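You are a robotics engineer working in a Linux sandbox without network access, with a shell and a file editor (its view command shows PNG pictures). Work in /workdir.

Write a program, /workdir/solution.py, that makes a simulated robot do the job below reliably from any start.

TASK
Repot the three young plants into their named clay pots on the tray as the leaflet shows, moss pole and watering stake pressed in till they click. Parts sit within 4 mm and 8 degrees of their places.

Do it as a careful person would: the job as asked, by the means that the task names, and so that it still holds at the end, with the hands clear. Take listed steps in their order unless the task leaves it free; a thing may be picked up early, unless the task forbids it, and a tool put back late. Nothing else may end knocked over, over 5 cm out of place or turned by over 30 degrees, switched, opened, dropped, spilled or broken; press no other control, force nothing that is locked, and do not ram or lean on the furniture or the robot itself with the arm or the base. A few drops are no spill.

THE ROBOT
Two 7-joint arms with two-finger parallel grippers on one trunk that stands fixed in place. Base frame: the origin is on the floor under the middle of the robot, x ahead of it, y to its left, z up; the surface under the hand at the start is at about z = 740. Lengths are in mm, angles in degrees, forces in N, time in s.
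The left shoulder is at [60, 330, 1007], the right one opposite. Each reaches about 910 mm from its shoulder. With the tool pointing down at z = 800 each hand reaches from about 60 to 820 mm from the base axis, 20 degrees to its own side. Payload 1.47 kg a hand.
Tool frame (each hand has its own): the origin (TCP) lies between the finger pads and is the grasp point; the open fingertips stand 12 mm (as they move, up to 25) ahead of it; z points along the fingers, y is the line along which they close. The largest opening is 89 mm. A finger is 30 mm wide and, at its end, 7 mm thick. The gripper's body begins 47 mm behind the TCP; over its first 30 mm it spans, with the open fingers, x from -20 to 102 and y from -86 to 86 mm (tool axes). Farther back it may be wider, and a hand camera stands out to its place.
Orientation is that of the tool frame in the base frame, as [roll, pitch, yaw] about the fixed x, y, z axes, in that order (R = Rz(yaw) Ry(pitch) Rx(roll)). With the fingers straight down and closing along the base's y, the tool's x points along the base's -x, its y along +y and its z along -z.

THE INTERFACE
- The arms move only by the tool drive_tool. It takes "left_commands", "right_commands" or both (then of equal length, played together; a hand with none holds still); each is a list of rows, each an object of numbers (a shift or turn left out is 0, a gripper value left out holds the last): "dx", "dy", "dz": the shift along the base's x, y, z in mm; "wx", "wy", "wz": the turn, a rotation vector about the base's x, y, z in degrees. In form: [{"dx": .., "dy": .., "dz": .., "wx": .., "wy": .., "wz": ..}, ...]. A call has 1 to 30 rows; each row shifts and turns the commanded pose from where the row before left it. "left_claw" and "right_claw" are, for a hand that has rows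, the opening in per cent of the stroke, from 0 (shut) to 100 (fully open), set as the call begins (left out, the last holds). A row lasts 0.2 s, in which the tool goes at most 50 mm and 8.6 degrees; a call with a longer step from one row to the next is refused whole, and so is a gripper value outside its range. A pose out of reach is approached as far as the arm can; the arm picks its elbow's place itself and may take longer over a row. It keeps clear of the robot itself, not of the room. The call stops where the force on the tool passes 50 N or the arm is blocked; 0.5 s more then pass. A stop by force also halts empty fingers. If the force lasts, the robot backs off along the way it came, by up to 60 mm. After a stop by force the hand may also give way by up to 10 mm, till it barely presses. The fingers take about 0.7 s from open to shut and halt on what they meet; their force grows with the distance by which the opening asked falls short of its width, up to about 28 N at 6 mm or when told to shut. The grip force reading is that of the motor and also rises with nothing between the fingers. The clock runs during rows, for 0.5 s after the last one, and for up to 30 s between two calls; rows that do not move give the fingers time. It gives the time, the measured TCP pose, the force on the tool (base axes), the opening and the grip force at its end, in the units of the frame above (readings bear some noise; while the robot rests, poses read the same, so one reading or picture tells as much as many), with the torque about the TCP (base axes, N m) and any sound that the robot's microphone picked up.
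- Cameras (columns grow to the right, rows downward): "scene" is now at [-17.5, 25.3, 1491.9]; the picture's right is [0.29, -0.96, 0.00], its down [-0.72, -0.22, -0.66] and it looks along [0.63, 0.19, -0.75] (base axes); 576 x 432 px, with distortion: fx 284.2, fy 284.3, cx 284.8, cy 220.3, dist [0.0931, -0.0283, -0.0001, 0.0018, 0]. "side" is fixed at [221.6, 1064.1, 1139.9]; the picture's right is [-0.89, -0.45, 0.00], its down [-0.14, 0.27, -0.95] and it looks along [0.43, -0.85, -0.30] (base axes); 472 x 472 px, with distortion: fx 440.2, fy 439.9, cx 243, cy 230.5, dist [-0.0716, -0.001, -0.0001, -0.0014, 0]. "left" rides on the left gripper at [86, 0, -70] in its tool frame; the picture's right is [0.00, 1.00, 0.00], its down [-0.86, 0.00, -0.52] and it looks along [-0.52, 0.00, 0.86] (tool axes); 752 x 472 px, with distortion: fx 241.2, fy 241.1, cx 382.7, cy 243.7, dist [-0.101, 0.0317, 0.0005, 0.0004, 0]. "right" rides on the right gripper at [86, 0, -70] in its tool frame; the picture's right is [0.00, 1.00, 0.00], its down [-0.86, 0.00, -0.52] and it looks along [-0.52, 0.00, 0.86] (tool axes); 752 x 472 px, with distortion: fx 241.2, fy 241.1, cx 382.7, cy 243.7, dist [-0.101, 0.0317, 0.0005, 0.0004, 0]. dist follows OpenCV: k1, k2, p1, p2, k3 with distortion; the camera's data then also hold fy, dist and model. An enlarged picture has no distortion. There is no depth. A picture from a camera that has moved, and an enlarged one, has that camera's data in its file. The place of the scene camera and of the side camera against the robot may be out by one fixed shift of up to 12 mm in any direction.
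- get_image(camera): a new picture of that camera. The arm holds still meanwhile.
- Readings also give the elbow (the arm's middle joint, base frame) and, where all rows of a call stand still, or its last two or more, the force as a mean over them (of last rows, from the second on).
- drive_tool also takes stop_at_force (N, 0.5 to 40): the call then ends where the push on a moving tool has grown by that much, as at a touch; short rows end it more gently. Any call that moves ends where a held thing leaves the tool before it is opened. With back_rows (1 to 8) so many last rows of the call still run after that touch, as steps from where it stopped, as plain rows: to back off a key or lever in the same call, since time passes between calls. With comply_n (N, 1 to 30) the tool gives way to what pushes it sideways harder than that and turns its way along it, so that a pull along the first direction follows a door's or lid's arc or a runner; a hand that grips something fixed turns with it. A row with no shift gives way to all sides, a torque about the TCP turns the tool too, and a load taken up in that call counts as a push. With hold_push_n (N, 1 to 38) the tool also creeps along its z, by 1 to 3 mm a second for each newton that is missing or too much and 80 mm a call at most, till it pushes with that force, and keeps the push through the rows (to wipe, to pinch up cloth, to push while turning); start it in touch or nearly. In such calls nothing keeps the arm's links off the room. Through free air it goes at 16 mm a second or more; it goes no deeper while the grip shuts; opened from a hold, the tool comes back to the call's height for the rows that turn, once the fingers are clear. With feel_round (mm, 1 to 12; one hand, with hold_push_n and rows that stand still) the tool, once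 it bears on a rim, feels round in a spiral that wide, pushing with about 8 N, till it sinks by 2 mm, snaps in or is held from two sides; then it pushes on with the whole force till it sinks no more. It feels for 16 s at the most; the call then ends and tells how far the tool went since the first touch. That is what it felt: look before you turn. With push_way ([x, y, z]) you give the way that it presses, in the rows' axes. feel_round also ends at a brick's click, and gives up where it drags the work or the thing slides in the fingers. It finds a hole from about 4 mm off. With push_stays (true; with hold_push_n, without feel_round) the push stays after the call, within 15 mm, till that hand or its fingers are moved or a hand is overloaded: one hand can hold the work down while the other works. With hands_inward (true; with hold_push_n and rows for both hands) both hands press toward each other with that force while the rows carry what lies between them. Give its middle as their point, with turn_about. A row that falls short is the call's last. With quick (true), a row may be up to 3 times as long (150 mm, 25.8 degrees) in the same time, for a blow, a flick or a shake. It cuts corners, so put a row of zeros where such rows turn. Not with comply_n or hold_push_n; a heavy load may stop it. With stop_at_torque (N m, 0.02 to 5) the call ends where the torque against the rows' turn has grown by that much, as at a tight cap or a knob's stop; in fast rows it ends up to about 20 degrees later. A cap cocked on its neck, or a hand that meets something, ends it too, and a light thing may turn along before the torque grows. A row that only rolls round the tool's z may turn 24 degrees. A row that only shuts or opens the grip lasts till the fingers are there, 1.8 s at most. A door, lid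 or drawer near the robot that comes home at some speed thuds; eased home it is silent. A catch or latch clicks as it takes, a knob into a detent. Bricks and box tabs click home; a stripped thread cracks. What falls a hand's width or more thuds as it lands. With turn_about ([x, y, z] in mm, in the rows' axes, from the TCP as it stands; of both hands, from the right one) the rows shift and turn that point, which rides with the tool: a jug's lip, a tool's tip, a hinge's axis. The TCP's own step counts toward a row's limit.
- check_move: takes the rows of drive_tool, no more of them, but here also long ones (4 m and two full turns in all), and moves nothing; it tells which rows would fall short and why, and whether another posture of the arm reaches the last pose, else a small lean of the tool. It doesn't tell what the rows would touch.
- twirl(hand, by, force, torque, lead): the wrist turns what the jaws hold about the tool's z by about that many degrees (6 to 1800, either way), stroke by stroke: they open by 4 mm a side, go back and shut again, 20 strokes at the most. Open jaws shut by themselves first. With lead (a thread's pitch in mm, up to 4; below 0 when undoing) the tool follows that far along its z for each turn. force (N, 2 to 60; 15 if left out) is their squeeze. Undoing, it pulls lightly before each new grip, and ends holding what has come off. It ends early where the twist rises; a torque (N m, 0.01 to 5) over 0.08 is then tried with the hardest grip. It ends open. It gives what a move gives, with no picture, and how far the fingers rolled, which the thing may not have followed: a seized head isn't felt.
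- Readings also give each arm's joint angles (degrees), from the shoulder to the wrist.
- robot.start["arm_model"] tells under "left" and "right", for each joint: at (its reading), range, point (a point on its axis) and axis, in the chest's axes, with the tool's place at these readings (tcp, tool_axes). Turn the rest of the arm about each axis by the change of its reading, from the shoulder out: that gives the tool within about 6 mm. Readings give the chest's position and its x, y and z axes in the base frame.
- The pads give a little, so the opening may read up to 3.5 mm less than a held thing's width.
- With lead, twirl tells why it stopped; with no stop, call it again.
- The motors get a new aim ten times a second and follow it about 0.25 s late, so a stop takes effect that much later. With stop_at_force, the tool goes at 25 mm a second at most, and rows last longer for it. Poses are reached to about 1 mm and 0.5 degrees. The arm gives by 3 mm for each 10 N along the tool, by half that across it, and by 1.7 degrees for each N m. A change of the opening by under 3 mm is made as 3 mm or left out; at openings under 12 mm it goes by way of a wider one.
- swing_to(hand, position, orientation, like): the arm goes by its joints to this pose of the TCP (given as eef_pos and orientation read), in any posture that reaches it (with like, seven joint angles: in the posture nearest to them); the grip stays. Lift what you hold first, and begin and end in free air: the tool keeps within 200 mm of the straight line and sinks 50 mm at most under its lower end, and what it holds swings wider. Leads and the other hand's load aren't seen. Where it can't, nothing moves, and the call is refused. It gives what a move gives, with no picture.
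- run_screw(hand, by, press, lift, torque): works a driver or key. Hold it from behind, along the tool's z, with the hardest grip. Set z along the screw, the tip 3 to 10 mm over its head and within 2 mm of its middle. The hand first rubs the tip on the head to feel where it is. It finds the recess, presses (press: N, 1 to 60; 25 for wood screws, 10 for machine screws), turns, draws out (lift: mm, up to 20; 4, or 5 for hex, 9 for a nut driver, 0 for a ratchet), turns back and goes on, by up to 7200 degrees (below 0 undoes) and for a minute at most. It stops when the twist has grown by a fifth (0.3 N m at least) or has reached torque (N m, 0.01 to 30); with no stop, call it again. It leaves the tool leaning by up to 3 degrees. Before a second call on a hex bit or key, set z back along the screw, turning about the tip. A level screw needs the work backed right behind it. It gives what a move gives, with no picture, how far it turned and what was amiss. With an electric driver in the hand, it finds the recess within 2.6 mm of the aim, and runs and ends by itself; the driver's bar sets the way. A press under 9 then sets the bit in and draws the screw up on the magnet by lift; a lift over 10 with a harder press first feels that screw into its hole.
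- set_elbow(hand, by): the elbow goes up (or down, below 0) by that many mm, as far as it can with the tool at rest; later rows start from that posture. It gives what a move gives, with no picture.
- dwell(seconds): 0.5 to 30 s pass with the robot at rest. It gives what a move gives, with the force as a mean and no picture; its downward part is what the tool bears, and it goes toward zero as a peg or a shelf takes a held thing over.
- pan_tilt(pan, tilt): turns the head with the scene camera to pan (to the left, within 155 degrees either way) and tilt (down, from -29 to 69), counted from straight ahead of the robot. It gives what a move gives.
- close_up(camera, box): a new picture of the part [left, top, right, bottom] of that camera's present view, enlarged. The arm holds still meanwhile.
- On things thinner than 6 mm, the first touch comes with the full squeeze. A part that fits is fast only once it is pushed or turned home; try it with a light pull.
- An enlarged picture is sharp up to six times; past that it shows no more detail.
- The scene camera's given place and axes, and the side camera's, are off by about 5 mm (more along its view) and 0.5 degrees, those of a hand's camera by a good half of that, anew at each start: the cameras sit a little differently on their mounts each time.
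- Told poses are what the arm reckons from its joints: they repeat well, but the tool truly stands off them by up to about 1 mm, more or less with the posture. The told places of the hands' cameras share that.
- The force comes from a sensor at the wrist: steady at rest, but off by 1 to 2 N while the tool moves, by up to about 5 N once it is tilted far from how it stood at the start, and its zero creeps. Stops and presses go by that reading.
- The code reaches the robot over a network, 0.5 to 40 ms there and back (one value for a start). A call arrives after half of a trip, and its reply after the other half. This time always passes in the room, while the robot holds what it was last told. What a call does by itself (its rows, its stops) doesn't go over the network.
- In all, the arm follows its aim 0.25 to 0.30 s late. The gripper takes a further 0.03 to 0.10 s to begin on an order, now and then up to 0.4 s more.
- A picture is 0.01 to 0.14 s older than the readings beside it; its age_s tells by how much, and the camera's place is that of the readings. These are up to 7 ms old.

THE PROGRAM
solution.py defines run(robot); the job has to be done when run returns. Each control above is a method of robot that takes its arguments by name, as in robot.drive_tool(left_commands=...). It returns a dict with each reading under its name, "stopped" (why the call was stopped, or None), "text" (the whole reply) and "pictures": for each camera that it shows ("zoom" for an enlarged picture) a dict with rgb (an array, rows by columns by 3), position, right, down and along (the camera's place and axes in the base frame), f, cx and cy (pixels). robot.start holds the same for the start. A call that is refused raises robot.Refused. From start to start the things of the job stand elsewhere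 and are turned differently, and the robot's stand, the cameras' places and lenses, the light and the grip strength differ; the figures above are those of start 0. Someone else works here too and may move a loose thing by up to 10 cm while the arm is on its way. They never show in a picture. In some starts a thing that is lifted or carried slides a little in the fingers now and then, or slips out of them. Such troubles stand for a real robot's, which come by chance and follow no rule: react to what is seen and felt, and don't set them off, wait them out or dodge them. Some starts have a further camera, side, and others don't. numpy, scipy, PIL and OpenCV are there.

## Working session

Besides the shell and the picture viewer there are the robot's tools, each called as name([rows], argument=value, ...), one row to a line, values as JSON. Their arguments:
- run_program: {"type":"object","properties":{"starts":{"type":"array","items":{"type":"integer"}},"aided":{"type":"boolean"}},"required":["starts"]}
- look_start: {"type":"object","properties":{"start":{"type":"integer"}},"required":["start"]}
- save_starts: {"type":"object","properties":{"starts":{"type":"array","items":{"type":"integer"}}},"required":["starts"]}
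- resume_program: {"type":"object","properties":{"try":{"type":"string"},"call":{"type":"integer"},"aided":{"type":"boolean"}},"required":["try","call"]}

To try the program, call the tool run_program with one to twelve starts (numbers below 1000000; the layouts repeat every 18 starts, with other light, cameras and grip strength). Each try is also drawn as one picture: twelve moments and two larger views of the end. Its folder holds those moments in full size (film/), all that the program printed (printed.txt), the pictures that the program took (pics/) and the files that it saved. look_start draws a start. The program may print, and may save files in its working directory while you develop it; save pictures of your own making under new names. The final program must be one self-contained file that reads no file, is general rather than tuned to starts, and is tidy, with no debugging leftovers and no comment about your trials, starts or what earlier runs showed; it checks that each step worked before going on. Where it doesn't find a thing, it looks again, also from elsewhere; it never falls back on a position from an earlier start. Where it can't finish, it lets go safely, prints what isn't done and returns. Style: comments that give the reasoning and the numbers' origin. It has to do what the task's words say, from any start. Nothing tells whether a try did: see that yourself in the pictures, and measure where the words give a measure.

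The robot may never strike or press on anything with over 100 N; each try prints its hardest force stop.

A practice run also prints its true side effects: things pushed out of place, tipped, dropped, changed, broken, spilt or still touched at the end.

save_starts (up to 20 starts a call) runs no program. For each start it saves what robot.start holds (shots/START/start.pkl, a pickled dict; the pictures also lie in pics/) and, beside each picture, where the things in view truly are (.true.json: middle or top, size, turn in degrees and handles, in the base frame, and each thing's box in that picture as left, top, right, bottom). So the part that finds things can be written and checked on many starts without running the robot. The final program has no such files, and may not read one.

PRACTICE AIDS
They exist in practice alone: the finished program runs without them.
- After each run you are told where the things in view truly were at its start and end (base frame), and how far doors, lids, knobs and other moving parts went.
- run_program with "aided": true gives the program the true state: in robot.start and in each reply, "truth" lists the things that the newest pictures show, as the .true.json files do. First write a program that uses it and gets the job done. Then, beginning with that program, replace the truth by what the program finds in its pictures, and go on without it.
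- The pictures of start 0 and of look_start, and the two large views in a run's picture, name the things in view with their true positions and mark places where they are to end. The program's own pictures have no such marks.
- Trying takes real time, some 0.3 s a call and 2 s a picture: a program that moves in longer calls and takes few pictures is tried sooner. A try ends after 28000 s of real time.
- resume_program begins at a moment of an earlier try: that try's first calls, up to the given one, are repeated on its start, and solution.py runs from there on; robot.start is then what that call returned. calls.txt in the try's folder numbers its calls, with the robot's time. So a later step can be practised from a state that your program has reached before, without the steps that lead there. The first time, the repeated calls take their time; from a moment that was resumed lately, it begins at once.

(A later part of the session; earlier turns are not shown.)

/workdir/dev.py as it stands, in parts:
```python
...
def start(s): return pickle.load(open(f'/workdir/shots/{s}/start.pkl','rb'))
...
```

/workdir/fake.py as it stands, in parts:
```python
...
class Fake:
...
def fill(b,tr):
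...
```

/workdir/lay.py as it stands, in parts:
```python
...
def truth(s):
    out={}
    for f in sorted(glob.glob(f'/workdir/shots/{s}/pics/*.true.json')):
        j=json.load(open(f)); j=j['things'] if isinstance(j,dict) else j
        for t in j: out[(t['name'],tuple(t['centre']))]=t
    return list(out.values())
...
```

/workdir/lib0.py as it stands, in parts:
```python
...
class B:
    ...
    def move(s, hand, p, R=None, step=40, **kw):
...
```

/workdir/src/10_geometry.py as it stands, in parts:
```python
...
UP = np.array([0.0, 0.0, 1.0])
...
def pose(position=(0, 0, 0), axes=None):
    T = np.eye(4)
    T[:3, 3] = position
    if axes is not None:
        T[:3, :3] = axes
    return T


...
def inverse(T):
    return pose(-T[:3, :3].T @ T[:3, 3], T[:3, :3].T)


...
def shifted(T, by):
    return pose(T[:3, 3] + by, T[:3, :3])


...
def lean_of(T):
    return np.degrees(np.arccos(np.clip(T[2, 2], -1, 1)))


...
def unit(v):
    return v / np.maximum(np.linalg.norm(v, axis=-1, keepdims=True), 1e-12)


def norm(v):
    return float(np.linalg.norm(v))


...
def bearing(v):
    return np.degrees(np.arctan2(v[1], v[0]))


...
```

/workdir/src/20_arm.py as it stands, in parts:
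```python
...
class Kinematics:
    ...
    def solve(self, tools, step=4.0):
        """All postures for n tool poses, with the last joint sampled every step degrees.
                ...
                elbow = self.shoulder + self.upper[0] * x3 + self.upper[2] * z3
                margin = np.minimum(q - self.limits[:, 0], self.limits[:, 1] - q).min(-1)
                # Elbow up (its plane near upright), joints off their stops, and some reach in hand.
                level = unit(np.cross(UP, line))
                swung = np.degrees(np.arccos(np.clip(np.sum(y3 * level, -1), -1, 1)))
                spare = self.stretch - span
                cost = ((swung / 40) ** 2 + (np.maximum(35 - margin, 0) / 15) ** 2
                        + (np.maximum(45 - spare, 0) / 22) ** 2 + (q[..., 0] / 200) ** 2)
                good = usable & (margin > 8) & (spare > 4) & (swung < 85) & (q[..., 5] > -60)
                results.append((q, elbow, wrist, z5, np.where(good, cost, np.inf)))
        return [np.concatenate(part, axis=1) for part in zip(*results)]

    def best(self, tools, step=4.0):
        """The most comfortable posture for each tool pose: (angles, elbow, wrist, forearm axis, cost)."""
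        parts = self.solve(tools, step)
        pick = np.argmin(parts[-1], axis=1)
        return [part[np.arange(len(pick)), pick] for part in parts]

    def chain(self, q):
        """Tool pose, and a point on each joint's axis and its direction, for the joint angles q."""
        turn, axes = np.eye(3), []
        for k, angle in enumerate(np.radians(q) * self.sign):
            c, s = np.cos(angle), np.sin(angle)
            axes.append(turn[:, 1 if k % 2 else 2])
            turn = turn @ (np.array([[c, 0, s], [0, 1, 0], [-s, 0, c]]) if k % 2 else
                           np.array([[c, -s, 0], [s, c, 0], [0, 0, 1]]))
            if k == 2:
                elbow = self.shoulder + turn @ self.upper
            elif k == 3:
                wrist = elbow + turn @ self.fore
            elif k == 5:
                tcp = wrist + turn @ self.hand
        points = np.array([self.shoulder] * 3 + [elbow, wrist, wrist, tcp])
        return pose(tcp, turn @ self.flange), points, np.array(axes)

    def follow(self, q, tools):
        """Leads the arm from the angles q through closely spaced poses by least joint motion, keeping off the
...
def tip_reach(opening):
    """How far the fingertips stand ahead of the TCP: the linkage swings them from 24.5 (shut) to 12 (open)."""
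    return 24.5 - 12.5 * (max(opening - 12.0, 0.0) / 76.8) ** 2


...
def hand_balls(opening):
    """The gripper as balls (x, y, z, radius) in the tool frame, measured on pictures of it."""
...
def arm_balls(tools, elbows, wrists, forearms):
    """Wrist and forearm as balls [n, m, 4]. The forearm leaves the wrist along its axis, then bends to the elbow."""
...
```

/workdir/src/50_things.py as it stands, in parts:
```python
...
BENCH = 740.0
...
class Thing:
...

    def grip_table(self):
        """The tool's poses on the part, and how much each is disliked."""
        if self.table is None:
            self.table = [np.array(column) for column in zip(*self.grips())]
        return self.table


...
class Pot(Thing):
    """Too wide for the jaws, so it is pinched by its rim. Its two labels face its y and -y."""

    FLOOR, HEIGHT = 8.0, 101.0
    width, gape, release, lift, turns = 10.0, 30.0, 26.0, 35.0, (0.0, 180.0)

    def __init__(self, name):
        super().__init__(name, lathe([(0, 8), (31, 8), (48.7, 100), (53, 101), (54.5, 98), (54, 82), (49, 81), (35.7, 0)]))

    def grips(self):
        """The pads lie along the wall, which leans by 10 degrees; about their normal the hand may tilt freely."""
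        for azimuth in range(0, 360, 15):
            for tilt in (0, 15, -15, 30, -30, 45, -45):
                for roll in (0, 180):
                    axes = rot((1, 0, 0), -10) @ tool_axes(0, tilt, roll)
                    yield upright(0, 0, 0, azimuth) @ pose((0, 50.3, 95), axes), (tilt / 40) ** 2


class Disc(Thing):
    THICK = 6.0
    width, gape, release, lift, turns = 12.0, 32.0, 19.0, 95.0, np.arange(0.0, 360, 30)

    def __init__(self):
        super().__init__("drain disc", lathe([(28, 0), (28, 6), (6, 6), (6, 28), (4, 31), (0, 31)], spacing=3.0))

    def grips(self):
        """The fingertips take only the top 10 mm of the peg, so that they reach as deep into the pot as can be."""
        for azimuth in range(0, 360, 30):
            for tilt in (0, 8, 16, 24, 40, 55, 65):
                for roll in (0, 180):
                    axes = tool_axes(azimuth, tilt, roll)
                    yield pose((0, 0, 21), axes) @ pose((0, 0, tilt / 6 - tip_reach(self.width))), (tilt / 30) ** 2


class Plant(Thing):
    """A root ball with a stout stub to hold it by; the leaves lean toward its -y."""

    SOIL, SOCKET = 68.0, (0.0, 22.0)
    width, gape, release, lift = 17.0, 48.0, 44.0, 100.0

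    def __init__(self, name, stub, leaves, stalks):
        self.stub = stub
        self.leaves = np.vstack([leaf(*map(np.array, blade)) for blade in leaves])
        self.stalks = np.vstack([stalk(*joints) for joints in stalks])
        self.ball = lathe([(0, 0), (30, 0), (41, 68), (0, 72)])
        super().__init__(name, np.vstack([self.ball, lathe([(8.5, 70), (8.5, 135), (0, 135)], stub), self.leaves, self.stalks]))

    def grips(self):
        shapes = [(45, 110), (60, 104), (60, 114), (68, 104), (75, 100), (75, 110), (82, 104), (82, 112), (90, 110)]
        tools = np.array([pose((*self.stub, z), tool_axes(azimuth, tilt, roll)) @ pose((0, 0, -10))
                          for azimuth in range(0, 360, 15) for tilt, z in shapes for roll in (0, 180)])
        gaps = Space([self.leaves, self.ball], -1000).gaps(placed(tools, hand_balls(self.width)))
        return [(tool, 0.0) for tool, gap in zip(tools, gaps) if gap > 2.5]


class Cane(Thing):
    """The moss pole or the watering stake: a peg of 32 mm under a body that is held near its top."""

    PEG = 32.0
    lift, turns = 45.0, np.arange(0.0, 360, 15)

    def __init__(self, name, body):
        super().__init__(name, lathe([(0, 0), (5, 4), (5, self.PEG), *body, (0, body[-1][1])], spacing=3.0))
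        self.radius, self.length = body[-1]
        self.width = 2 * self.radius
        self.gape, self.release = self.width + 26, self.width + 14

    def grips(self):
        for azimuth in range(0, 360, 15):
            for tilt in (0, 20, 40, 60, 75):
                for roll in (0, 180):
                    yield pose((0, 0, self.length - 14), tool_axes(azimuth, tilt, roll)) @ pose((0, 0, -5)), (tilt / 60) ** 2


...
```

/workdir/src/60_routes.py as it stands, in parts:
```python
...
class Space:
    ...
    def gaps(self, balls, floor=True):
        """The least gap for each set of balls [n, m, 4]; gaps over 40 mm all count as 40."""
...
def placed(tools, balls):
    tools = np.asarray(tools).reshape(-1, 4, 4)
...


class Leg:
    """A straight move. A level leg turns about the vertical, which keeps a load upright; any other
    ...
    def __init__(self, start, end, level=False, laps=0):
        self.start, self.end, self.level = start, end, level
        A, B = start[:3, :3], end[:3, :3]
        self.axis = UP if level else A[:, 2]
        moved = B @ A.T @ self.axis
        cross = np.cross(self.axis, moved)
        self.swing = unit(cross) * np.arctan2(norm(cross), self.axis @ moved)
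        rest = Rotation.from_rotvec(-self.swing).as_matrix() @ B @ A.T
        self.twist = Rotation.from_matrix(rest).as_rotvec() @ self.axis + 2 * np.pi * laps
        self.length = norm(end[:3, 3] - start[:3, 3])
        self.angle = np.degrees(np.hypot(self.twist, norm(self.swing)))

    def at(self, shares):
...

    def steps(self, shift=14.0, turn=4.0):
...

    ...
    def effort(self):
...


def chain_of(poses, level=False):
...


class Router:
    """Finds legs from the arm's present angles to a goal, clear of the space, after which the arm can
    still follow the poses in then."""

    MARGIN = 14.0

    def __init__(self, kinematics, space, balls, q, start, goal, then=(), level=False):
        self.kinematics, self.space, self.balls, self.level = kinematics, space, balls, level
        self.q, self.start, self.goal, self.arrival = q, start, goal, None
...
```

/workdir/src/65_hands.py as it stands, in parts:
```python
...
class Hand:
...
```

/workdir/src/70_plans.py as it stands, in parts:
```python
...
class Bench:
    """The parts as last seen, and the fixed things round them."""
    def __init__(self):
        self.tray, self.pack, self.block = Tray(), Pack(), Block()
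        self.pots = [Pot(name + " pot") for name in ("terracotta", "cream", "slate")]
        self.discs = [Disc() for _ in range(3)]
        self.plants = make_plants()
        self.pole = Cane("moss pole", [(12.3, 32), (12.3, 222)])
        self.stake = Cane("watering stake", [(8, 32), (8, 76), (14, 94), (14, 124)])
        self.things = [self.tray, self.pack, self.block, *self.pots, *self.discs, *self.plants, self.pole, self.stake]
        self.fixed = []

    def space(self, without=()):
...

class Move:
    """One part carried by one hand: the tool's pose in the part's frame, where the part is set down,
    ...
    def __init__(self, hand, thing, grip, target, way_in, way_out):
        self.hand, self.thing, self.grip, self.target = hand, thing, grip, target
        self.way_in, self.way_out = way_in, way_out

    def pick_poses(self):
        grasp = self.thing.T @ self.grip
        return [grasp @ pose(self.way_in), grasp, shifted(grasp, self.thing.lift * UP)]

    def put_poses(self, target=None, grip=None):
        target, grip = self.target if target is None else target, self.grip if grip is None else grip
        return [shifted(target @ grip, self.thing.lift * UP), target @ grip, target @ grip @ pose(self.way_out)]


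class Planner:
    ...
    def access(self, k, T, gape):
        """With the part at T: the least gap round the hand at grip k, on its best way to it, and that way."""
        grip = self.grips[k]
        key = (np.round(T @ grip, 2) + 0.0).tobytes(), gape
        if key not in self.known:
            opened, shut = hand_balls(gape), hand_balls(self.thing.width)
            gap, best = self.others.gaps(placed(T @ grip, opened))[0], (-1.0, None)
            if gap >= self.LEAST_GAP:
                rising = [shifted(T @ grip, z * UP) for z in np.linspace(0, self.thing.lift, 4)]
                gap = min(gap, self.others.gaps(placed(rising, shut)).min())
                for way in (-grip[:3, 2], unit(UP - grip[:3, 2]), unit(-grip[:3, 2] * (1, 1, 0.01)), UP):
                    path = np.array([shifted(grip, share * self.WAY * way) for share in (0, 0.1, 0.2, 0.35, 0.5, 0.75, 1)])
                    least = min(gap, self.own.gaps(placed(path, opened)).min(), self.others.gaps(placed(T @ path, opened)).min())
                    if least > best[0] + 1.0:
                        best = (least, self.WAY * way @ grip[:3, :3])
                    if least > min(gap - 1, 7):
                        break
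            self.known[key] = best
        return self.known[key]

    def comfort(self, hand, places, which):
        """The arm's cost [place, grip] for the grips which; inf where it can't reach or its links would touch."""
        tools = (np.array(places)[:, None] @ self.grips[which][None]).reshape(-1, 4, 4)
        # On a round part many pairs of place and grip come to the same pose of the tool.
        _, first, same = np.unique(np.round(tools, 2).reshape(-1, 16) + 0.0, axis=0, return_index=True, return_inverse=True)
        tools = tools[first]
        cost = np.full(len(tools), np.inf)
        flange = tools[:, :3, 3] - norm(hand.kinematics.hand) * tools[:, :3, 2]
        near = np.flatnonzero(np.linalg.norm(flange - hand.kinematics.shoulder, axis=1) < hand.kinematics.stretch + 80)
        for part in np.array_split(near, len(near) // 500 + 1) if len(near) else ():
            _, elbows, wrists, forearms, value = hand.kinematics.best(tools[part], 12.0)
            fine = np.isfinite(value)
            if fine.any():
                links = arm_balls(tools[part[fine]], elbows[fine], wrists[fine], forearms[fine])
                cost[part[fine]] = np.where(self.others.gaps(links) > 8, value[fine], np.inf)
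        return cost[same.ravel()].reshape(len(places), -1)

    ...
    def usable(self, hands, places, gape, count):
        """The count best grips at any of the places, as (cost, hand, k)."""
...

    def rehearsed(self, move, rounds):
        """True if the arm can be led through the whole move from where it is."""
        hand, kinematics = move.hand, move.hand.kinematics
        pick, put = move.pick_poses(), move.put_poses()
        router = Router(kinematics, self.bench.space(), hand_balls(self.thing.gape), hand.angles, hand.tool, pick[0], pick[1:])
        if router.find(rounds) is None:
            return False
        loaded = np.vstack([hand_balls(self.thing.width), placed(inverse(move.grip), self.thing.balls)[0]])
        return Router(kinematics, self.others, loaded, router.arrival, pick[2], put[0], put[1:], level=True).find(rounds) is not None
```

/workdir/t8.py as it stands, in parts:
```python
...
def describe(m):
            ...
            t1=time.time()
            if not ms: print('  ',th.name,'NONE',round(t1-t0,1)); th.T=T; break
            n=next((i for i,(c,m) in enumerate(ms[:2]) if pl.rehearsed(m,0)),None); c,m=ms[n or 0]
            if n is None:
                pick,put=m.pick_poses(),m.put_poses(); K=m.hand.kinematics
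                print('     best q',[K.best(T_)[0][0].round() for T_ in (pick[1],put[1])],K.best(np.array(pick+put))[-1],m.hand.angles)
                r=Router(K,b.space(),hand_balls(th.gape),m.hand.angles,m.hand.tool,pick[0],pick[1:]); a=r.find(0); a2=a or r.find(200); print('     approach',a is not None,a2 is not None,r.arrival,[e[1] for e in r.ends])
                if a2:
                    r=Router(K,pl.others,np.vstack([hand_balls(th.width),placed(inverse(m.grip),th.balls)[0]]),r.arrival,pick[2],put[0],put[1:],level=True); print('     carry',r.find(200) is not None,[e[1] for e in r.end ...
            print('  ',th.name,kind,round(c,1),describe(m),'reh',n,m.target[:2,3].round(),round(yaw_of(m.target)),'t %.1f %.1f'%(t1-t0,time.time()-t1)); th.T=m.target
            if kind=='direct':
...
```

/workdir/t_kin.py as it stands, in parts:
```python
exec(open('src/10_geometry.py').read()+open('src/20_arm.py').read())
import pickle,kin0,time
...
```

```bash
cd /workdir && cp src/60_routes.py old_routes.py && python3 - <<'EOF'
p='src/60_routes.py'; s=open(p).read()
s=s[:s.index("class Router:")]
s+='''def reversed_legs(legs):
    return [Leg(leg.end, leg.start, leg.level, leg.laps * -1) for leg in legs[::-1]]


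class Router:
    """Tries ways for one arm, with the given balls round its tool, on the model of the arm and the bench."""

    MARGIN = 15.0
    # A swing sinks by 50 mm at most, and the tallest part tops out at 1020.
    HIGH = 1130.0

    def __init__(self, kinematics, space, balls):
        self.kinematics, self.space, self.balls = kinematics, space, balls
        self.ends = []

    def set_ends(self, *poses):
        """Right over these poses the way may be as tight as they are; the margin grows with the distance."""
        self.ends = [(T[:2, 3], min(self.space.gaps(placed(T, self.balls))[0] - 1.5, 4.0)) for T in poses]

    def trace(self, q, legs):
        """The arm's angles after the legs, or None if it can't follow them."""
        for leg in legs:
            trail = self.kinematics.follow(q, leg.steps())
            if trail is None or np.linalg.norm(trail[2] - self.kinematics.shoulder, axis=1).max() > self.kinematics.stretch - 2.5:
                return None
            if np.any(self.space.gaps(arm_balls(leg.steps(), *trail[1:])) < 6):
                return None
            q = trail[0][-1]
        return q

    def clear(self, legs):
        tools = np.concatenate([leg.steps() for leg in legs])
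        need = np.full(len(tools), self.MARGIN)
        for position, gap in self.ends:
            need = np.minimum(need, gap + 0.15 * np.linalg.norm(tools[:, :2, 3] - position, axis=1))
        return all(np.all(self.space.gaps(placed(tools[part], self.balls)) >= need[part])
                   for part in (slice(len(tools) // 2, len(tools) // 2 + 1), slice(None, None, 5), slice(None)))

    def inward(self, T, by):
        return shifted(T, by * unit((self.kinematics.shoulder - T[:3, 3]) * (1, 1, 0)))

    def climbs(self, q, start):
        """Ways from start up into free air, the plainest first, each with the angles at its top."""
        self.set_ends(start)
        if start[2, 3] > self.HIGH - 5:
            yield [], q
        for back, rise in ((0, 0), (0, 60), (50, 0), (0, 130), (50, 60), (100, 0), (100, 100)):
            knee = shifted(start @ pose((0, 0, -back)), rise * UP)
            for pull in (0, 70, 140, 220):
                top = self.inward(shifted(knee, max(self.HIGH - knee[2, 3], 10) * UP), pull)
                legs = chain_of([start, knee, top] if back or rise else [start, top])
                end = self.trace(q, legs) if top[0, 3] > 230 and self.clear(legs) else None
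                if end is not None:
                    yield legs, end

    def descent(self, poses):
        """The way down from free air through the poses, found backward from the best posture at the last one:
        (angles at the top, legs to the first pose, angles at the last), or None."""
        onward = chain_of(poses)
        q = self.trace(self.kinematics.best(poses[-1])[0][0], reversed_legs(onward)) if self.reaches(poses[-1]) else None
        for legs, top in self.climbs(q, poses[0]) if q is not None else ():
            end = self.trace(top, reversed_legs(legs) + onward)
            if end is not None:
                return top, reversed_legs(legs), end
        return None

    def reaches(self, T):
        return np.isfinite(self.kinematics.best(T)[-1][0])

    def carry(self, q, start, goal, then):
        """A way that keeps the load upright: straight, or up, across and down, also bowed toward the shoulder.
        From its end the arm has to be able to follow the poses in then."""
        self.set_ends(start, goal)
        top, routes = max(start[2, 3], goal[2, 3]), []
        for laps in (0, 1, -1):
            whole = Leg(start, goal, True, laps)
            if abs(whole.twist) > np.radians(330):
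                continue
            for height in top + np.array([0, 40, 80, 125, 175, 230, 290]):
                a, b = (shifted(T, (height - T[2, 3]) * UP) for T in (start, goal))
                for bow in (0, 80, 160, -70):
                    for first, last in ((start, goal), (a, goal), (start, b), (a, b)):
                        middle = self.inward(whole.at([0.5])[0], bow)
                        middle[2, 3] = height
                        legs = [leg for leg in chain_of([start, first, middle, last, goal], True) if leg.length > 0.5]
                        routes.append(legs)
        failures = 0
        for legs in sorted(routes, key=lambda legs: sum(leg.effort() for leg in legs)):
            if legs and self.clear(legs):
                if self.trace(q, legs + chain_of([goal, *then])) is not None:
                    return legs
                failures += 1
                if failures > 40:
                    break
        return None
'''
s=s.replace("self.start, self.end, self.level = start, end, level","self.start, self.end, self.level, self.laps = start, end, level, laps")
open(p,'w').write(s)
p='src/70_plans.py'; s=open(p).read()
s=s[:s.index("    def rehearsed(")]
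s+='''    def rehearsed(self, move):
        """True if the arm can be led through the whole move, from free air on."""
        kinematics, pick, put = move.hand.kinematics, move.pick_poses(), move.put_poses()
        move.descent = Router(kinematics, self.bench.space(), hand_balls(self.thing.gape)).descent(pick)
        loaded = np.vstack([hand_balls(self.thing.width), placed(inverse(move.grip), self.thing.balls)[0]])
        return bool(move.descent and Router(kinematics, self.others, loaded).carry(move.descent[2], pick[2], put[0], put[1:]))
'''
s=s.replace("self.way_in, self.way_out = way_in, way_out","self.way_in, self.way_out, self.descent = way_in, way_out, None")
open(p,'w').write(s)
p='t8.py'; s=open(p).read()
a=s.index("            if n is None:"); b=s.index("            print('  ',th.name,kind")
s=s[:a]+"""            if n is None:
                pick,put=m.pick_poses(),m.put_poses(); K=m.hand.kinematics
                print('     best q',[K.best(T_)[0][0].round() for T_ in (pick[1],put[1])],K.best(np.array(pick+put))[-1],m.descent and m.descent[2])
"""+s[b:]
s=s.replace("pl.rehearsed(m,0)","pl.rehearsed(m)").replace("ms[:2]","ms[:5]")
open(p,'w').write(s)
EOF
(timeout 550 python3 t8.py 0 6 > o1 2>&1 &  timeout 550 python3 t8.py 8 1 >o2 2>&1; wait); cat o1 o2
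```

```text
start 0
   terracotta pot direct 0.9 left az 0 tilt 9 camup 0 z 95 reh 0 [724. 366.] 90 t 2.1 0.2
   cream pot direct 0.6 left az 29 tilt 9 camup 1 z 95 reh 0 [724. 231.] -90 t 2.4 0.3
   slate pot direct 0.7 left az 135 tilt 9 camup 0 z 95 reh 0 [724.  96.] -90 t 2.7 0.5
   drain disc direct 3.4 left az 0 tilt 8 camup 1 z 43 reh 0 [724. 366.] 30 t 1.4 0.1
   drain disc direct 3.4 left az 0 tilt 0 camup 0 z 45 reh 0 [724. 231.] -90 t 1.9 0.1
   drain disc direct 3.5 left az 0 tilt 8 camup 0 z 43 reh 0 [724.  96.] -60 t 2.0 0.1
   elephant ear direct 0.1 left az -75 tilt 45 camup 0 z 117 reh 0 [724.  96.] 20 t 1.7 0.2
   money tree direct 0.9 left az 0 tilt 68 camup 1 z 107 reh 0 [724. 231.] -90 t 1.5 2.5
   monstera stop 7.6 right az -14 tilt 75 camup 1 z 102 reh 0 [400. 240.] 30 t 3.8 1.0
   monstera direct 8.0 left az 29 tilt 82 camup 1 z 105 reh 1 [724. 366.] -90 t 0.6 4.0
     best q [array([  9.,  -6.,  19., 132.,  -3.,  34.,  12.]), array([ -4.,  28.,  -1.,  79.,   9.,  55., -24.])] [0.02 0.01 0.01 0.   0.   0.  ] [ 19.36  -8.98   9.64 127.22  -2.91  41.97  11.97]
   moss pole direct 0.9 left az 75 tilt 20 camup 1 z 212 reh None [746. 366.] -90 t 0.3 8.1
     best q [array([  2.,   5.,  30., 131.,  -4.,  45., -60.]), array([ 20.,  52.,  -3.,  49.,   3.,  79., -68.])] [0.   0.   0.09 3.47 1.71  inf] [-56.53   2.9   88.49 127.48  -3.66  52.53 -59.82]
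   watering stake direct 3.0 left az 0 tilt 0 camup 0 z 115 reh None [716. 117.] -85 t 1.5 8.3
start 6
   terracotta pot direct 0.9 left az 165 tilt 9 camup 1 z 95 reh 0 [708. 268.] 90 t 3.7 0.2
   cream pot direct 0.7 left az -135 tilt 9 camup 1 z 95 reh 0 [708. 133.] 90 t 3.1 0.6
   slate pot direct 0.8 left az -135 tilt 9 camup 1 z 95 reh 0 [708.  -2.] 90 t 1.9 0.7
   drain disc direct 3.4 left az 0 tilt 0 camup 0 z 45 reh 0 [708. 268.] -90 t 1.4 0.1
   drain disc direct 3.4 left az 0 tilt 0 camup 0 z 45 reh 0 [708. 133.] 180 t 1.1 0.1
   drain disc NONE 1.0
   elephant ear direct 0.1 left az -75 tilt 45 camup 0 z 117 reh 0 [708.  -2.] 20 t 2.0 0.4
   money tree direct 1.3 left az 0 tilt 75 camup 1 z 112 reh 4 [708. 133.] -90 t 1.7 27.2
   monstera direct 11.7 left az 0 tilt 75 camup 1 z 102 reh 0 [708. 268.] -90 t 0.5 2.2
   moss pole direct 0.9 left az 90 tilt 20 camup 1 z 212 reh 2 [730. 268.] -105 t 0.3 3.3
   watering stake direct 5.3 left az 59 tilt 20 camup 1 z 114 reh 0 [700.  19.] -100 t 1.4 0.1
start 8
   terracotta pot direct 0.7 left az -30 tilt 9 camup 0 z 95 reh 0 [739. 284.] 90 t 2.5 0.1
   cream pot direct 0.7 left az 29 tilt 9 camup 1 z 95 reh 0 [739. 149.] -90 t 3.1 0.7
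   slate pot direct 0.6 left az 29 tilt 9 camup 1 z 95 reh 0 [739.  14.] -90 t 1.3 0.4
   drain disc direct 3.4 left az 0 tilt 0 camup 0 z 45 reh 0 [739. 284.] 0 t 1.4 0.1
   drain disc direct 3.4 left az 29 tilt 8 camup 0 z 43 reh 0 [739. 149.] -90 t 1.2 0.1
   drain disc direct 3.9 left az -120 tilt 15 camup 1 z 41 reh 0 [739.  14.] 90 t 0.8 0.1
   elephant ear direct 4.2 left az -30 tilt 59 camup 1 z 109 reh 0 [739.  14.] 20 t 2.2 0.2
   money tree direct 2.3 left az 0 tilt 75 camup 1 z 112 reh 4 [739. 149.] -90 t 1.6 22.2
   monstera stop 7.4 right az -14 tilt 75 camup 1 z 102 reh 0 [470.  30.] -30 t 3.7 0.4
   monstera direct 7.9 left az 105 tilt 75 camup 0 z 102 reh 2 [739. 284.] -90 t 0.9 6.0
     best q [array([ 30.,  27.,   2.,  89.,   8.,  46., -24.]), array([ -5.,  36.,   8.,  65.,  10.,  65., -48.])] [0.02 0.02 0.03 0.81 0.03 0.43] [ 32.81  24.84  -0.69  84.31   8.77  52.27 -24.  ]
   moss pole direct 0.9 left az 14 tilt 20 camup 1 z 212 reh None [761. 284.] -60 t 0.2 7.7
   watering stake direct 5.3 left az 29 tilt 20 camup 1 z 114 reh 0 [731.  35.] -70 t 1.1 0.1
start 1
   terracotta pot direct 0.7 left az 29 tilt 9 camup 1 z 95 reh 0 [726. 202.] -89 t 3.7 0.2
   cream pot direct 0.8 left az -60 tilt 9 camup 0 z 95 reh 0 [728.  67.] 91 t 3.1 0.6
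   slate pot direct 0.9 right az 165 tilt 9 camup 0 z 95 reh 0 [730. -68.] -89 t 2.4 0.6
   drain disc direct 3.4 left az 0 tilt 8 camup 0 z 43 reh 0 [726. 202.] 31 t 1.6 0.1
   drain disc direct 3.5 left az 0 tilt 8 camup 1 z 43 reh 0 [728.  67.] 1 t 2.5 0.1
   drain disc direct 3.6 right az 119 tilt 8 camup 1 z 43 reh 0 [730. -68.] -89 t 0.7 0.1
   elephant ear direct 0.1 left az -75 tilt 68 camup 1 z 107 reh 0 [730. -68.] 21 t 1.9 0.3
     best q [array([-22.,  64.,  13.,  57.,  48.,  94.,  56.]), array([ 36.,  54.,   9.,  73., -97.,  54., -60.])] [ inf 0.7  0.78 0.19 0.06 0.52] None
   money tree direct 1.6 right az 75 tilt 68 camup 0 z 107 reh None [728.  67.] -89 t 0.9 8.2
   monstera NONE 6.4
     best q [array([39., 27.,  0., 90., -3., 44.,  8.]), array([  9.,  31.,  -0.,  74.,   8.,  56., -24.])] [0.04 0.04 0.04 0.01 0.   0.  ] [38.01 24.83  1.47 84.63 -3.55 50.7   8.  ]
   moss pole direct 0.9 left az 59 tilt 20 camup 1 z 212 reh None [748. 202.] -89 t 0.3 7.0
   watering stake direct 5.6 left az 59 tilt 20 camup 1 z 114 reh 0 [722. -47.] -99 t 1.2 0.1
```

```bash
cd /workdir && python3 - <<'EOF'
p='src/60_routes.py'; s=open(p).read()
s=s[:s.index("    def reaches(")]
s+='''    def reaches(self, *tools):
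        return bool(np.all(np.isfinite(self.kinematics.best(np.array(tools), 12.0)[-1])))

    def carry(self, q, start, goal, then):
        """A way that keeps the load upright: straight, or up, across and down, also bowed toward the shoulder.
        From its end the arm has to be able to follow the poses in then."""
        self.set_ends(start, goal)
        heights = max(start[2, 3], goal[2, 3]) + np.array([0, 40, 80, 125, 175, 230, 290])
        for whole in sorted((Leg(start, goal, True, laps) for laps in (0, 1, -1)), key=Leg.effort)[:2]:
            routes, failures = [], 0
            for height in heights:
                a, b = (shifted(T, (height - T[2, 3]) * UP) for T in (start, goal))
                for bow in (0, 80, 160, -70):
                    middle = self.inward(whole.at([0.5])[0], bow)
                    middle[2, 3] = height
                    routes += [[start, first, middle, last, goal] for first in (start, a) for last in (goal, b)]
            routes = np.array(routes)
            routes = routes[np.isfinite(self.kinematics.best(routes[:, 1:4], 12.0)[-1]).reshape(-1, 3).all(1)]
            spans = np.linalg.norm(np.diff(routes[..., :3, 3], axis=1), axis=-1)
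            for k in np.argsort((spans + 30 * (spans > 0.5)).sum(1)):
                legs = [leg for leg in chain_of(routes[k], True) if leg.length > 0.5 or leg.angle > 0.2]
                if failures < 5 and legs and self.clear(legs):
                    if self.trace(q, legs + chain_of([goal, *then])) is not None:
                        return legs
                    failures += 1
        return None
'''
open(p,'w').write(s)
p='src/70_plans.py'; s=open(p).read()
s=s.replace('''    def comfort(self, hand, places, which):
        """The arm's cost [place, grip] for the grips which; inf where it can't reach or its links would touch."""
''','''    def comfort(self, hand, places, which):
        """The arm's cost [place, grip] for the grips which, at the place and lifted off it."""
        cost = self.posture_cost(hand, [*places, *(shifted(T, self.thing.lift_at(T) * UP) for T in places)], which)
        return np.maximum(cost[:len(places)], cost[len(places):])

    def posture_cost(self, hand, places, which):
        """Inf where the arm can't reach or its links would touch something."""
''')
s=s.replace("np.linspace(0, self.thing.lift, 4)","np.linspace(0, self.thing.lift_at(T), 4)")
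s=s.replace("shifted(grasp, self.thing.lift * UP)","shifted(grasp, self.thing.lift_at(self.thing.T) * UP)").replace("shifted(target @ grip, self.thing.lift * UP)","shifted(target @ grip, self.thing.lift_at(target) * UP)")
s=s.replace("for way in (-grip[:3, 2], unit(UP - grip[:3, 2]), unit(-grip[:3, 2] * (1, 1, 0.01)), UP):","for way in (-grip[:3, 2], unit(UP - grip[:3, 2]), unit(-grip[:3, 2] * (1, 1, 0.01)), UP):")
open(p,'w').write(s)
p='src/50_things.py'; s=open(p).read()
s=s.replace('''    def grip_table(self):''','''    def lift_at(self, T):
        """The straight rise that frees the part where it stands, at T."""
        return self.lifts[int(T[2, 3] > BENCH + 7)]

    def grip_table(self):''')
s=s.replace("width, gape, release, lift, turns = 10.0, 30.0, 26.0, 35.0,","width, gape, release, lifts, turns = 10.0, 30.0, 26.0, (35.0, 35.0),")
s=s.replace("width, gape, release, lift, turns = 12.0, 32.0, 19.0, 95.0,","width, gape, release, lifts, turns = 12.0, 32.0, 19.0, (35.0, 90.0),")
s=s.replace("width, gape, release, lift = 17.0, 48.0, 44.0, 100.0","width, gape, release, lifts = 17.0, 48.0, 44.0, (40.0, 105.0)")
s=s.replace("    lift, turns = 45.0, np.arange(0.0, 360, 15)","    turns = np.arange(0.0, 360, 15)")
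s=s.replace("    def __init__(self, name, body):","    def __init__(self, name, body, lift):").replace("        self.radius, self.length = body[-1]\n","        self.radius, self.length = body[-1]\n        self.lifts = (50.0, lift)\n")
s=s.replace("yield pose((0, 0, 21), axes) @ pose((0, 0, tilt / 6 - tip_reach(self.width)))","yield pose((0, 0, 21 + tilt / 7), axes) @ pose((0, 0, tilt / 5.5 - tip_reach(self.width)))")
open(p,'w').write(s)
p='src/70_plans.py'; s=open(p).read()
s=s.replace("(12.3, 222)])","(12.3, 222)], 205.0)").replace("(14, 124)])","(14, 124)], 115.0)")
open(p,'w').write(s)
p='t8.py'; s=open(p).read()
s=s.replace("if not ms: print('  ',th.name,'NONE',round(t1-t0,1));","if not ms: print('  ',th.name,'NONE',round(t1-t0,1),[(round(c,1),describe(Move(h,th,pl.grips[k],0,0,0))) for P_,g_ in (([th.T],th.gape),(tg,th.release)) for c,h,k in pl.usable(H,P_,g_,4)]);")
open(p,'w').write(s)
EOF
(timeout 550 python3 t8.py 0 6 > o1 2>&1 &  timeout 550 python3 t8.py 8 1 >o2 2>&1; wait); cat o1 o2 | grep -v " pot "
```

```text
start 0
   drain disc direct 3.4 left az 0 tilt 8 camup 1 z 44 reh 0 [724. 366.] 30 t 1.6 0.1
   drain disc direct 3.4 left az 29 tilt 8 camup 1 z 44 reh 0 [724. 231.] -90 t 2.0 0.1
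   drain disc direct 3.6 left az 0 tilt 8 camup 1 z 44 reh 0 [724.  96.] -30 t 2.1 0.1
   elephant ear direct 0.1 left az -75 tilt 45 camup 0 z 117 reh 0 [724.  96.] 20 t 1.7 0.1
   money tree direct 2.5 left az 0 tilt 59 camup 1 z 109 reh 4 [724. 231.] -90 t 1.5 2.4
   monstera stop 8.2 right az -14 tilt 75 camup 1 z 102 reh 0 [ 470. -180.] -60 t 4.9 0.1
     best q [array([  61.,   33.,    1.,  121., -143.,   60.,  -16.]), array([-46.,  53.,  30.,  91.,  71.,  64.,  44.])] [0.1  0.14 0.11 0.19 0.4  0.24] [  57.34   27.      4.05  122.14 -142.37   57.2   -20.01]
   monstera direct 6.8 left az 29 tilt 82 camup 0 z 105 reh None [724. 366.] -90 t 0.5 2.5
   moss pole direct 1.2 left az 75 tilt 39 camup 1 z 211 reh 1 [746. 366.] -90 t 0.3 0.3
   watering stake direct 5.3 left az 45 tilt 20 camup 1 z 114 reh 0 [716. 117.] -85 t 1.3 0.1
start 6
   drain disc direct 3.4 left az 0 tilt 0 camup 0 z 45 reh 0 [708. 268.] -90 t 1.4 0.1
   drain disc direct 3.5 left az 150 tilt 8 camup 1 z 44 reh 0 [708. 133.] 180 t 1.3 0.1
   drain disc NONE 1.1 [(np.float64(3.6), 'left az 90 tilt 15 camup 1 z 44'), (np.float64(3.6), 'left az 59 tilt 15 camup 1 z 44'), (np.float64(3.6), 'left az 29 tilt 15 camup 1 z 44'), (np.float64(3.6), 'left az 0 tilt 15 camup 1 z 44')]
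   elephant ear direct 0.1 left az -75 tilt 68 camup 1 z 107 reh 0 [708.  -2.] 20 t 1.8 0.4
     best q [array([-14.,  35.,   9., 107.,  63.,  77.,  40.]), array([  35.,   54.,   13.,   73., -107.,   46.,  -60.])] [0.01 0.02 0.01 0.13 0.1  0.13] [ -0.14  23.14  -8.78 106.23  66.9   88.56  47.99]
   money tree direct 0.8 right az 90 tilt 68 camup 0 z 107 reh None [708. 133.] -90 t 1.7 5.6
     best q [array([  42.,   62.,   16.,   67., -109.,   62.,  124.]), array([ -18.,   61.,    2.,   64.,   67.,   94., -128.])] [0.19 0.17 0.08 0.01 0.03 1.08] [ 45.1   50.12   9.3   70.28 -98.66  57.82 116.03]
   monstera direct 12.3 left az 0 tilt 75 camup 1 z 102 reh None [708. 268.] -90 t 0.5 1.7
   moss pole direct 1.2 left az 75 tilt 39 camup 1 z 211 reh 0 [730. 268.] -105 t 0.3 0.1
   watering stake direct 5.4 left az 59 tilt 20 camup 1 z 114 reh 0 [700.  19.] -100 t 1.4 0.1
start 8
   drain disc direct 3.4 left az 0 tilt 8 camup 1 z 44 reh 0 [739. 284.] -30 t 1.7 0.1
   drain disc direct 3.5 left az 59 tilt 8 camup 1 z 44 reh 0 [739. 149.] -90 t 1.4 0.1
   drain disc direct 3.9 left az -120 tilt 15 camup 1 z 44 reh 0 [739.  14.] 90 t 0.7 0.1
   elephant ear direct 4.3 left az -30 tilt 59 camup 1 z 109 reh 1 [739.  14.] 20 t 2.2 0.5
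     best q [array([-30.,  50.,  27.,  90.,  70.,  59.,  48.]), array([  46.,   62.,   -7.,   61., -100.,   40.,  -56.])] [0.16 0.27 0.04 0.08 0.27 0.1 ] [-20.35  36.11  12.85  91.61  77.44  68.61  56.02]
   money tree direct 1.2 right az 90 tilt 75 camup 0 z 112 reh None [739. 149.] -90 t 1.7 4.3
   monstera stop 7.8 right az -14 tilt 75 camup 1 z 102 reh 0 [470. 100.] -30 t 3.5 0.2
   monstera direct 8.0 left az 105 tilt 75 camup 0 z 102 reh 1 [739. 284.] -90 t 1.0 1.0
   moss pole direct 1.2 left az 44 tilt 39 camup 1 z 211 reh 0 [761. 284.] -60 t 0.2 0.1
   watering stake direct 6.1 left az 29 tilt 20 camup 1 z 114 reh 0 [731.  35.] -70 t 1.1 0.1
start 1
   drain disc direct 3.4 left az 0 tilt 8 camup 0 z 44 reh 0 [726. 202.] 31 t 1.6 0.1
   drain disc direct 3.6 left az 0 tilt 15 camup 1 z 44 reh 0 [728.  67.] 1 t 2.4 0.1
   drain disc direct 3.7 right az 90 tilt 15 camup 1 z 44 reh 0 [730. -68.] -59 t 0.9 0.1
   elephant ear direct 0.2 left az -75 tilt 68 camup 1 z 107 reh 0 [730. -68.] 21 t 1.9 0.2
     best q [array([-22.,  64.,  13.,  57.,  48.,  94.,  56.]), array([ 36.,  54.,   9.,  73., -97.,  54., -60.])] [ inf 0.7  0.79 0.12 0.06 0.52] None
   money tree direct 1.6 right az 75 tilt 68 camup 0 z 107 reh None [728.  67.] -89 t 0.9 1.7
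   monstera NONE 6.5 [(np.float64(4.8), 'right az 45 tilt 82 camup 1 z 105'), (np.float64(4.8), 'right az 45 tilt 82 camup 0 z 105'), (np.float64(3.6), 'left az 29 tilt 82 camup 1 z 105'), (np.float64(3.6), 'left az 29 tilt 82 camup 0 z 105'), (np.float64(3.8), 'left az 90 tilt 75 camup 1 z 102'), (np.float64(4.5), 'left az 0 tilt 82 camup 1 z 105')]
   moss pole direct 1.2 left az 59 tilt 39 camup 1 z 211 reh 0 [748. 202.] -89 t 0.3 0.1
   watering stake NONE 1.4 [(np.float64(0.0), 'right az 0 tilt 0 camup 0 z 115'), (np.float64(0.0), 'right az 0 tilt 0 camup 0 z 115'), (np.float64(0.0), 'right az 0 tilt 0 camup 0 z 115'), (np.float64(0.0), 'right az 0 tilt 0 camup 0 z 115')]
```

```bash
cd /workdir && python3 - <<'EOF'
p='src/20_arm.py'; s=open(p).read()
s=s.replace(" & (swung < 85) & (q[..., 5] > -60)"," & (swung < 85)")
s=s.replace('''    def chain(self, q):''','''    def postures(self, tool):
        """The best joint angles for a pose with the wrist bent down, and with it bent up; the better first."""
        q, *_, cost = (part[0] for part in self.solve(tool))
        costs = [np.where(side * q[:, 5] > 0, cost, np.inf) for side in (1, -1)]
        return [q[cost.argmin()] for cost in sorted(costs, key=np.min) if np.isfinite(cost.min())]

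    def chain(self, q):''')
open(p,'w').write(s)
p='src/60_routes.py'; s=open(p).read()
a=s.index("    def descent("); b=s.index("    def carry(")
s=s[:a]+'''    def descents(self, poses):
        """Ways down from free air through the poses, found backward from a good posture at the last one:
        (angles at the top, legs to the first pose, angles at the last)."""
        onward = chain_of(poses)
        for posture in self.kinematics.postures(poses[-1]):
            q = self.trace(posture, reversed_legs(onward))
            for legs, top in self.climbs(q, poses[0]) if q is not None else ():
                end = self.trace(top, reversed_legs(legs) + onward)
                if end is not None:
                    yield top, reversed_legs(legs), end
                    break

'''+s[b:]
open(p,'w').write(s)
p='src/70_plans.py'; s=open(p).read()
s=s[:s.index("        move.descent = Router(")]+'''        loaded = np.vstack([hand_balls(self.thing.width), placed(inverse(move.grip), self.thing.balls)[0]])
        for move.descent in Router(kinematics, self.bench.space(), hand_balls(self.thing.gape)).descents(pick):
            if Router(kinematics, self.others, loaded).carry(move.descent[2], pick[2], put[0], put[1:]):
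                return True
        return False
'''
s=s.replace("(14, 124)], 115.0)","(14, 124)], 70.0)")
open(p,'w').write(s)
p='src/50_things.py'; s=open(p).read()
s=s.replace("for tilt in (0, 20, 40, 60, 75):","for tilt in (0, 15, 30, 45, 60, 75):")
open(p,'w').write(s)
EOF
cat > t9.py <<'EOF'
from fake import *
class Rig: pass
s=6
rig=Rig(); rig.robot=Fake(s); rig.state=rig.robot.st; hands=[Hand(rig,'left',1),Hand(rig,'right',-1)]; b=Bench(); fill(b,truth(s))
d=max(b.discs,key=lambda d:d.at[0]); pl=Planner(b,d)
for h in hands:
    c=pl.comfort(h,[d.T],np.arange(len(pl.grips)))[0]
    for k in np.flatnonzero(np.isfinite(c)):
        T=d.T@pl.grips[k]; print(h.name,round(bearing(T[:3,2])),round(lean_of(T)),round(c[k],1),pl.others.gaps(placed(T,hand_balls(32))),pl.own.gaps(placed(pl.grips[k],hand_balls(32))),pl.access(k,d.T,32)[0])
print([ (t.name,t.at) for t in b.plants])
EOF
python3 t9.py | head -30; (timeout 550 python3 t8.py 0 6 > o1 2>&1 &  timeout 550 python3 t8.py 8 1 >o2 2>&1; wait); cat o1 o2 | grep -v " pot \|disc direct"
```

```text
left -27 125 3.2 [-11.18] [6.71] -1.0
left -27 125 2.4 [-3.27] [6.71] -1.0
left -27 115 3.4 [-33.11] [7.22] -1.0
left -27 115 3.0 [-3.86] [7.22] -1.0
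[('monstera', array([ 681.04, -162.85,  748.  ])), ('money tree', array([ 567.04, -176.85,  748.  ])), ('elephant ear', array([ 452.04, -187.85,  748.  ]))]
start 0
   elephant ear direct 0.1 left az -75 tilt 45 camup 0 z 117 reh 0 [724.  96.] 20 t 1.7 0.1
   money tree direct 1.1 left az 0 tilt 68 camup 1 z 107 reh 1 [724. 231.] -90 t 1.5 1.6
   monstera stop 7.6 right az -14 tilt 75 camup 1 z 102 reh 0 [ 400. -180.] -60 t 4.8 0.1
   monstera direct 7.3 left az 29 tilt 82 camup 1 z 105 reh 1 [724. 366.] -90 t 0.6 3.1
   moss pole direct 1.3 left az 59 tilt 45 camup 1 z 211 reh 0 [746. 366.] -90 t 0.3 0.1
   watering stake direct 4.6 left az 59 tilt 15 camup 1 z 114 reh 0 [716. 117.] -100 t 1.8 0.1
start 6
   drain disc NONE 1.1 [(np.float64(3.6), 'left az 90 tilt 15 camup 1 z 44'), (np.float64(3.6), 'left az 59 tilt 15 camup 1 z 44'), (np.float64(3.6), 'left az 29 tilt 15 camup 1 z 44'), (np.float64(3.6), 'left az 0 tilt 15 camup 1 z 44')]
   elephant ear direct 0.1 left az -75 tilt 68 camup 1 z 107 reh 0 [708.  -2.] 20 t 1.8 0.4
   money tree direct 0.8 right az 90 tilt 68 camup 0 z 107 reh 0 [708. 133.] -90 t 1.6 1.9
     best q [array([  42.,   62.,   16.,   67., -109.,   62.,  124.]), array([ -18.,   61.,    2.,   64.,   67.,   94., -128.])] [0.19 0.17 0.08 0.01 0.03 1.08] [ 45.1   50.12   9.3   70.28 -98.66  57.82 116.03]
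   monstera direct 12.3 left az 0 tilt 75 camup 1 z 102 reh None [708. 268.] -90 t 0.5 1.7
   moss pole direct 1.3 left az 44 tilt 45 camup 0 z 211 reh 0 [730. 268.] -90 t 0.4 0.1
   watering stake direct 4.7 left az 59 tilt 15 camup 1 z 114 reh 0 [700.  19.] -100 t 1.8 0.1
start 8
   elephant ear direct 4.3 left az -30 tilt 59 camup 1 z 109 reh 1 [739.  14.] 20 t 2.4 0.9
     best q [array([-30.,  50.,  27.,  90.,  70.,  59.,  48.]), array([  46.,   62.,   -7.,   61., -100.,   40.,  -56.])] [0.16 0.27 0.04 0.08 0.27 0.1 ] [-20.35  36.11  12.85  91.61  77.44  68.61  56.02]
   money tree direct 1.2 right az 90 tilt 75 camup 0 z 112 reh None [739. 149.] -90 t 1.6 5.4
   monstera stop 7.3 right az -14 tilt 75 camup 1 z 102 reh 0 [470. 100.] -30 t 4.4 0.2
   monstera direct 7.9 left az 105 tilt 75 camup 1 z 102 reh 1 [739. 284.] -90 t 1.1 1.2
   moss pole direct 1.3 left az 44 tilt 45 camup 1 z 211 reh 0 [761. 284.] -60 t 0.3 0.1
   watering stake direct 5.1 left az 14 tilt 29 camup 1 z 114 reh 0 [731.  35.] -70 t 1.6 0.1
start 1
   elephant ear direct 0.2 left az -75 tilt 68 camup 1 z 107 reh 0 [730. -68.] 21 t 1.9 0.2
     best q [array([-22.,  64.,  13.,  57.,  48.,  94.,  56.]), array([ 36.,  54.,   9.,  73., -97.,  54., -60.])] [ inf 0.7  0.79 0.12 0.06 0.52] None
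   money tree direct 1.6 right az 75 tilt 68 camup 0 z 107 reh None [728.  67.] -89 t 0.9 1.6
   monstera NONE 6.7 [(np.float64(4.8), 'right az 45 tilt 82 camup 1 z 105'), (np.float64(4.8), 'right az 45 tilt 82 camup 0 z 105'), (np.float64(3.6), 'left az 29 tilt 82 camup 1 z 105'), (np.float64(3.6), 'left az 29 tilt 82 camup 0 z 105'), (np.float64(3.8), 'left az 90 tilt 75 camup 1 z 102'), (np.float64(4.0), 'left az 90 tilt 82 camup 1 z 105')]
   moss pole direct 1.3 left az 29 tilt 45 camup 0 z 211 reh 0 [748. 202.] -74 t 0.3 0.1
   watering stake direct 5.1 left az 45 tilt 29 camup 1 z 114 reh 0 [722. -47.] -99 t 1.7 0.1
```

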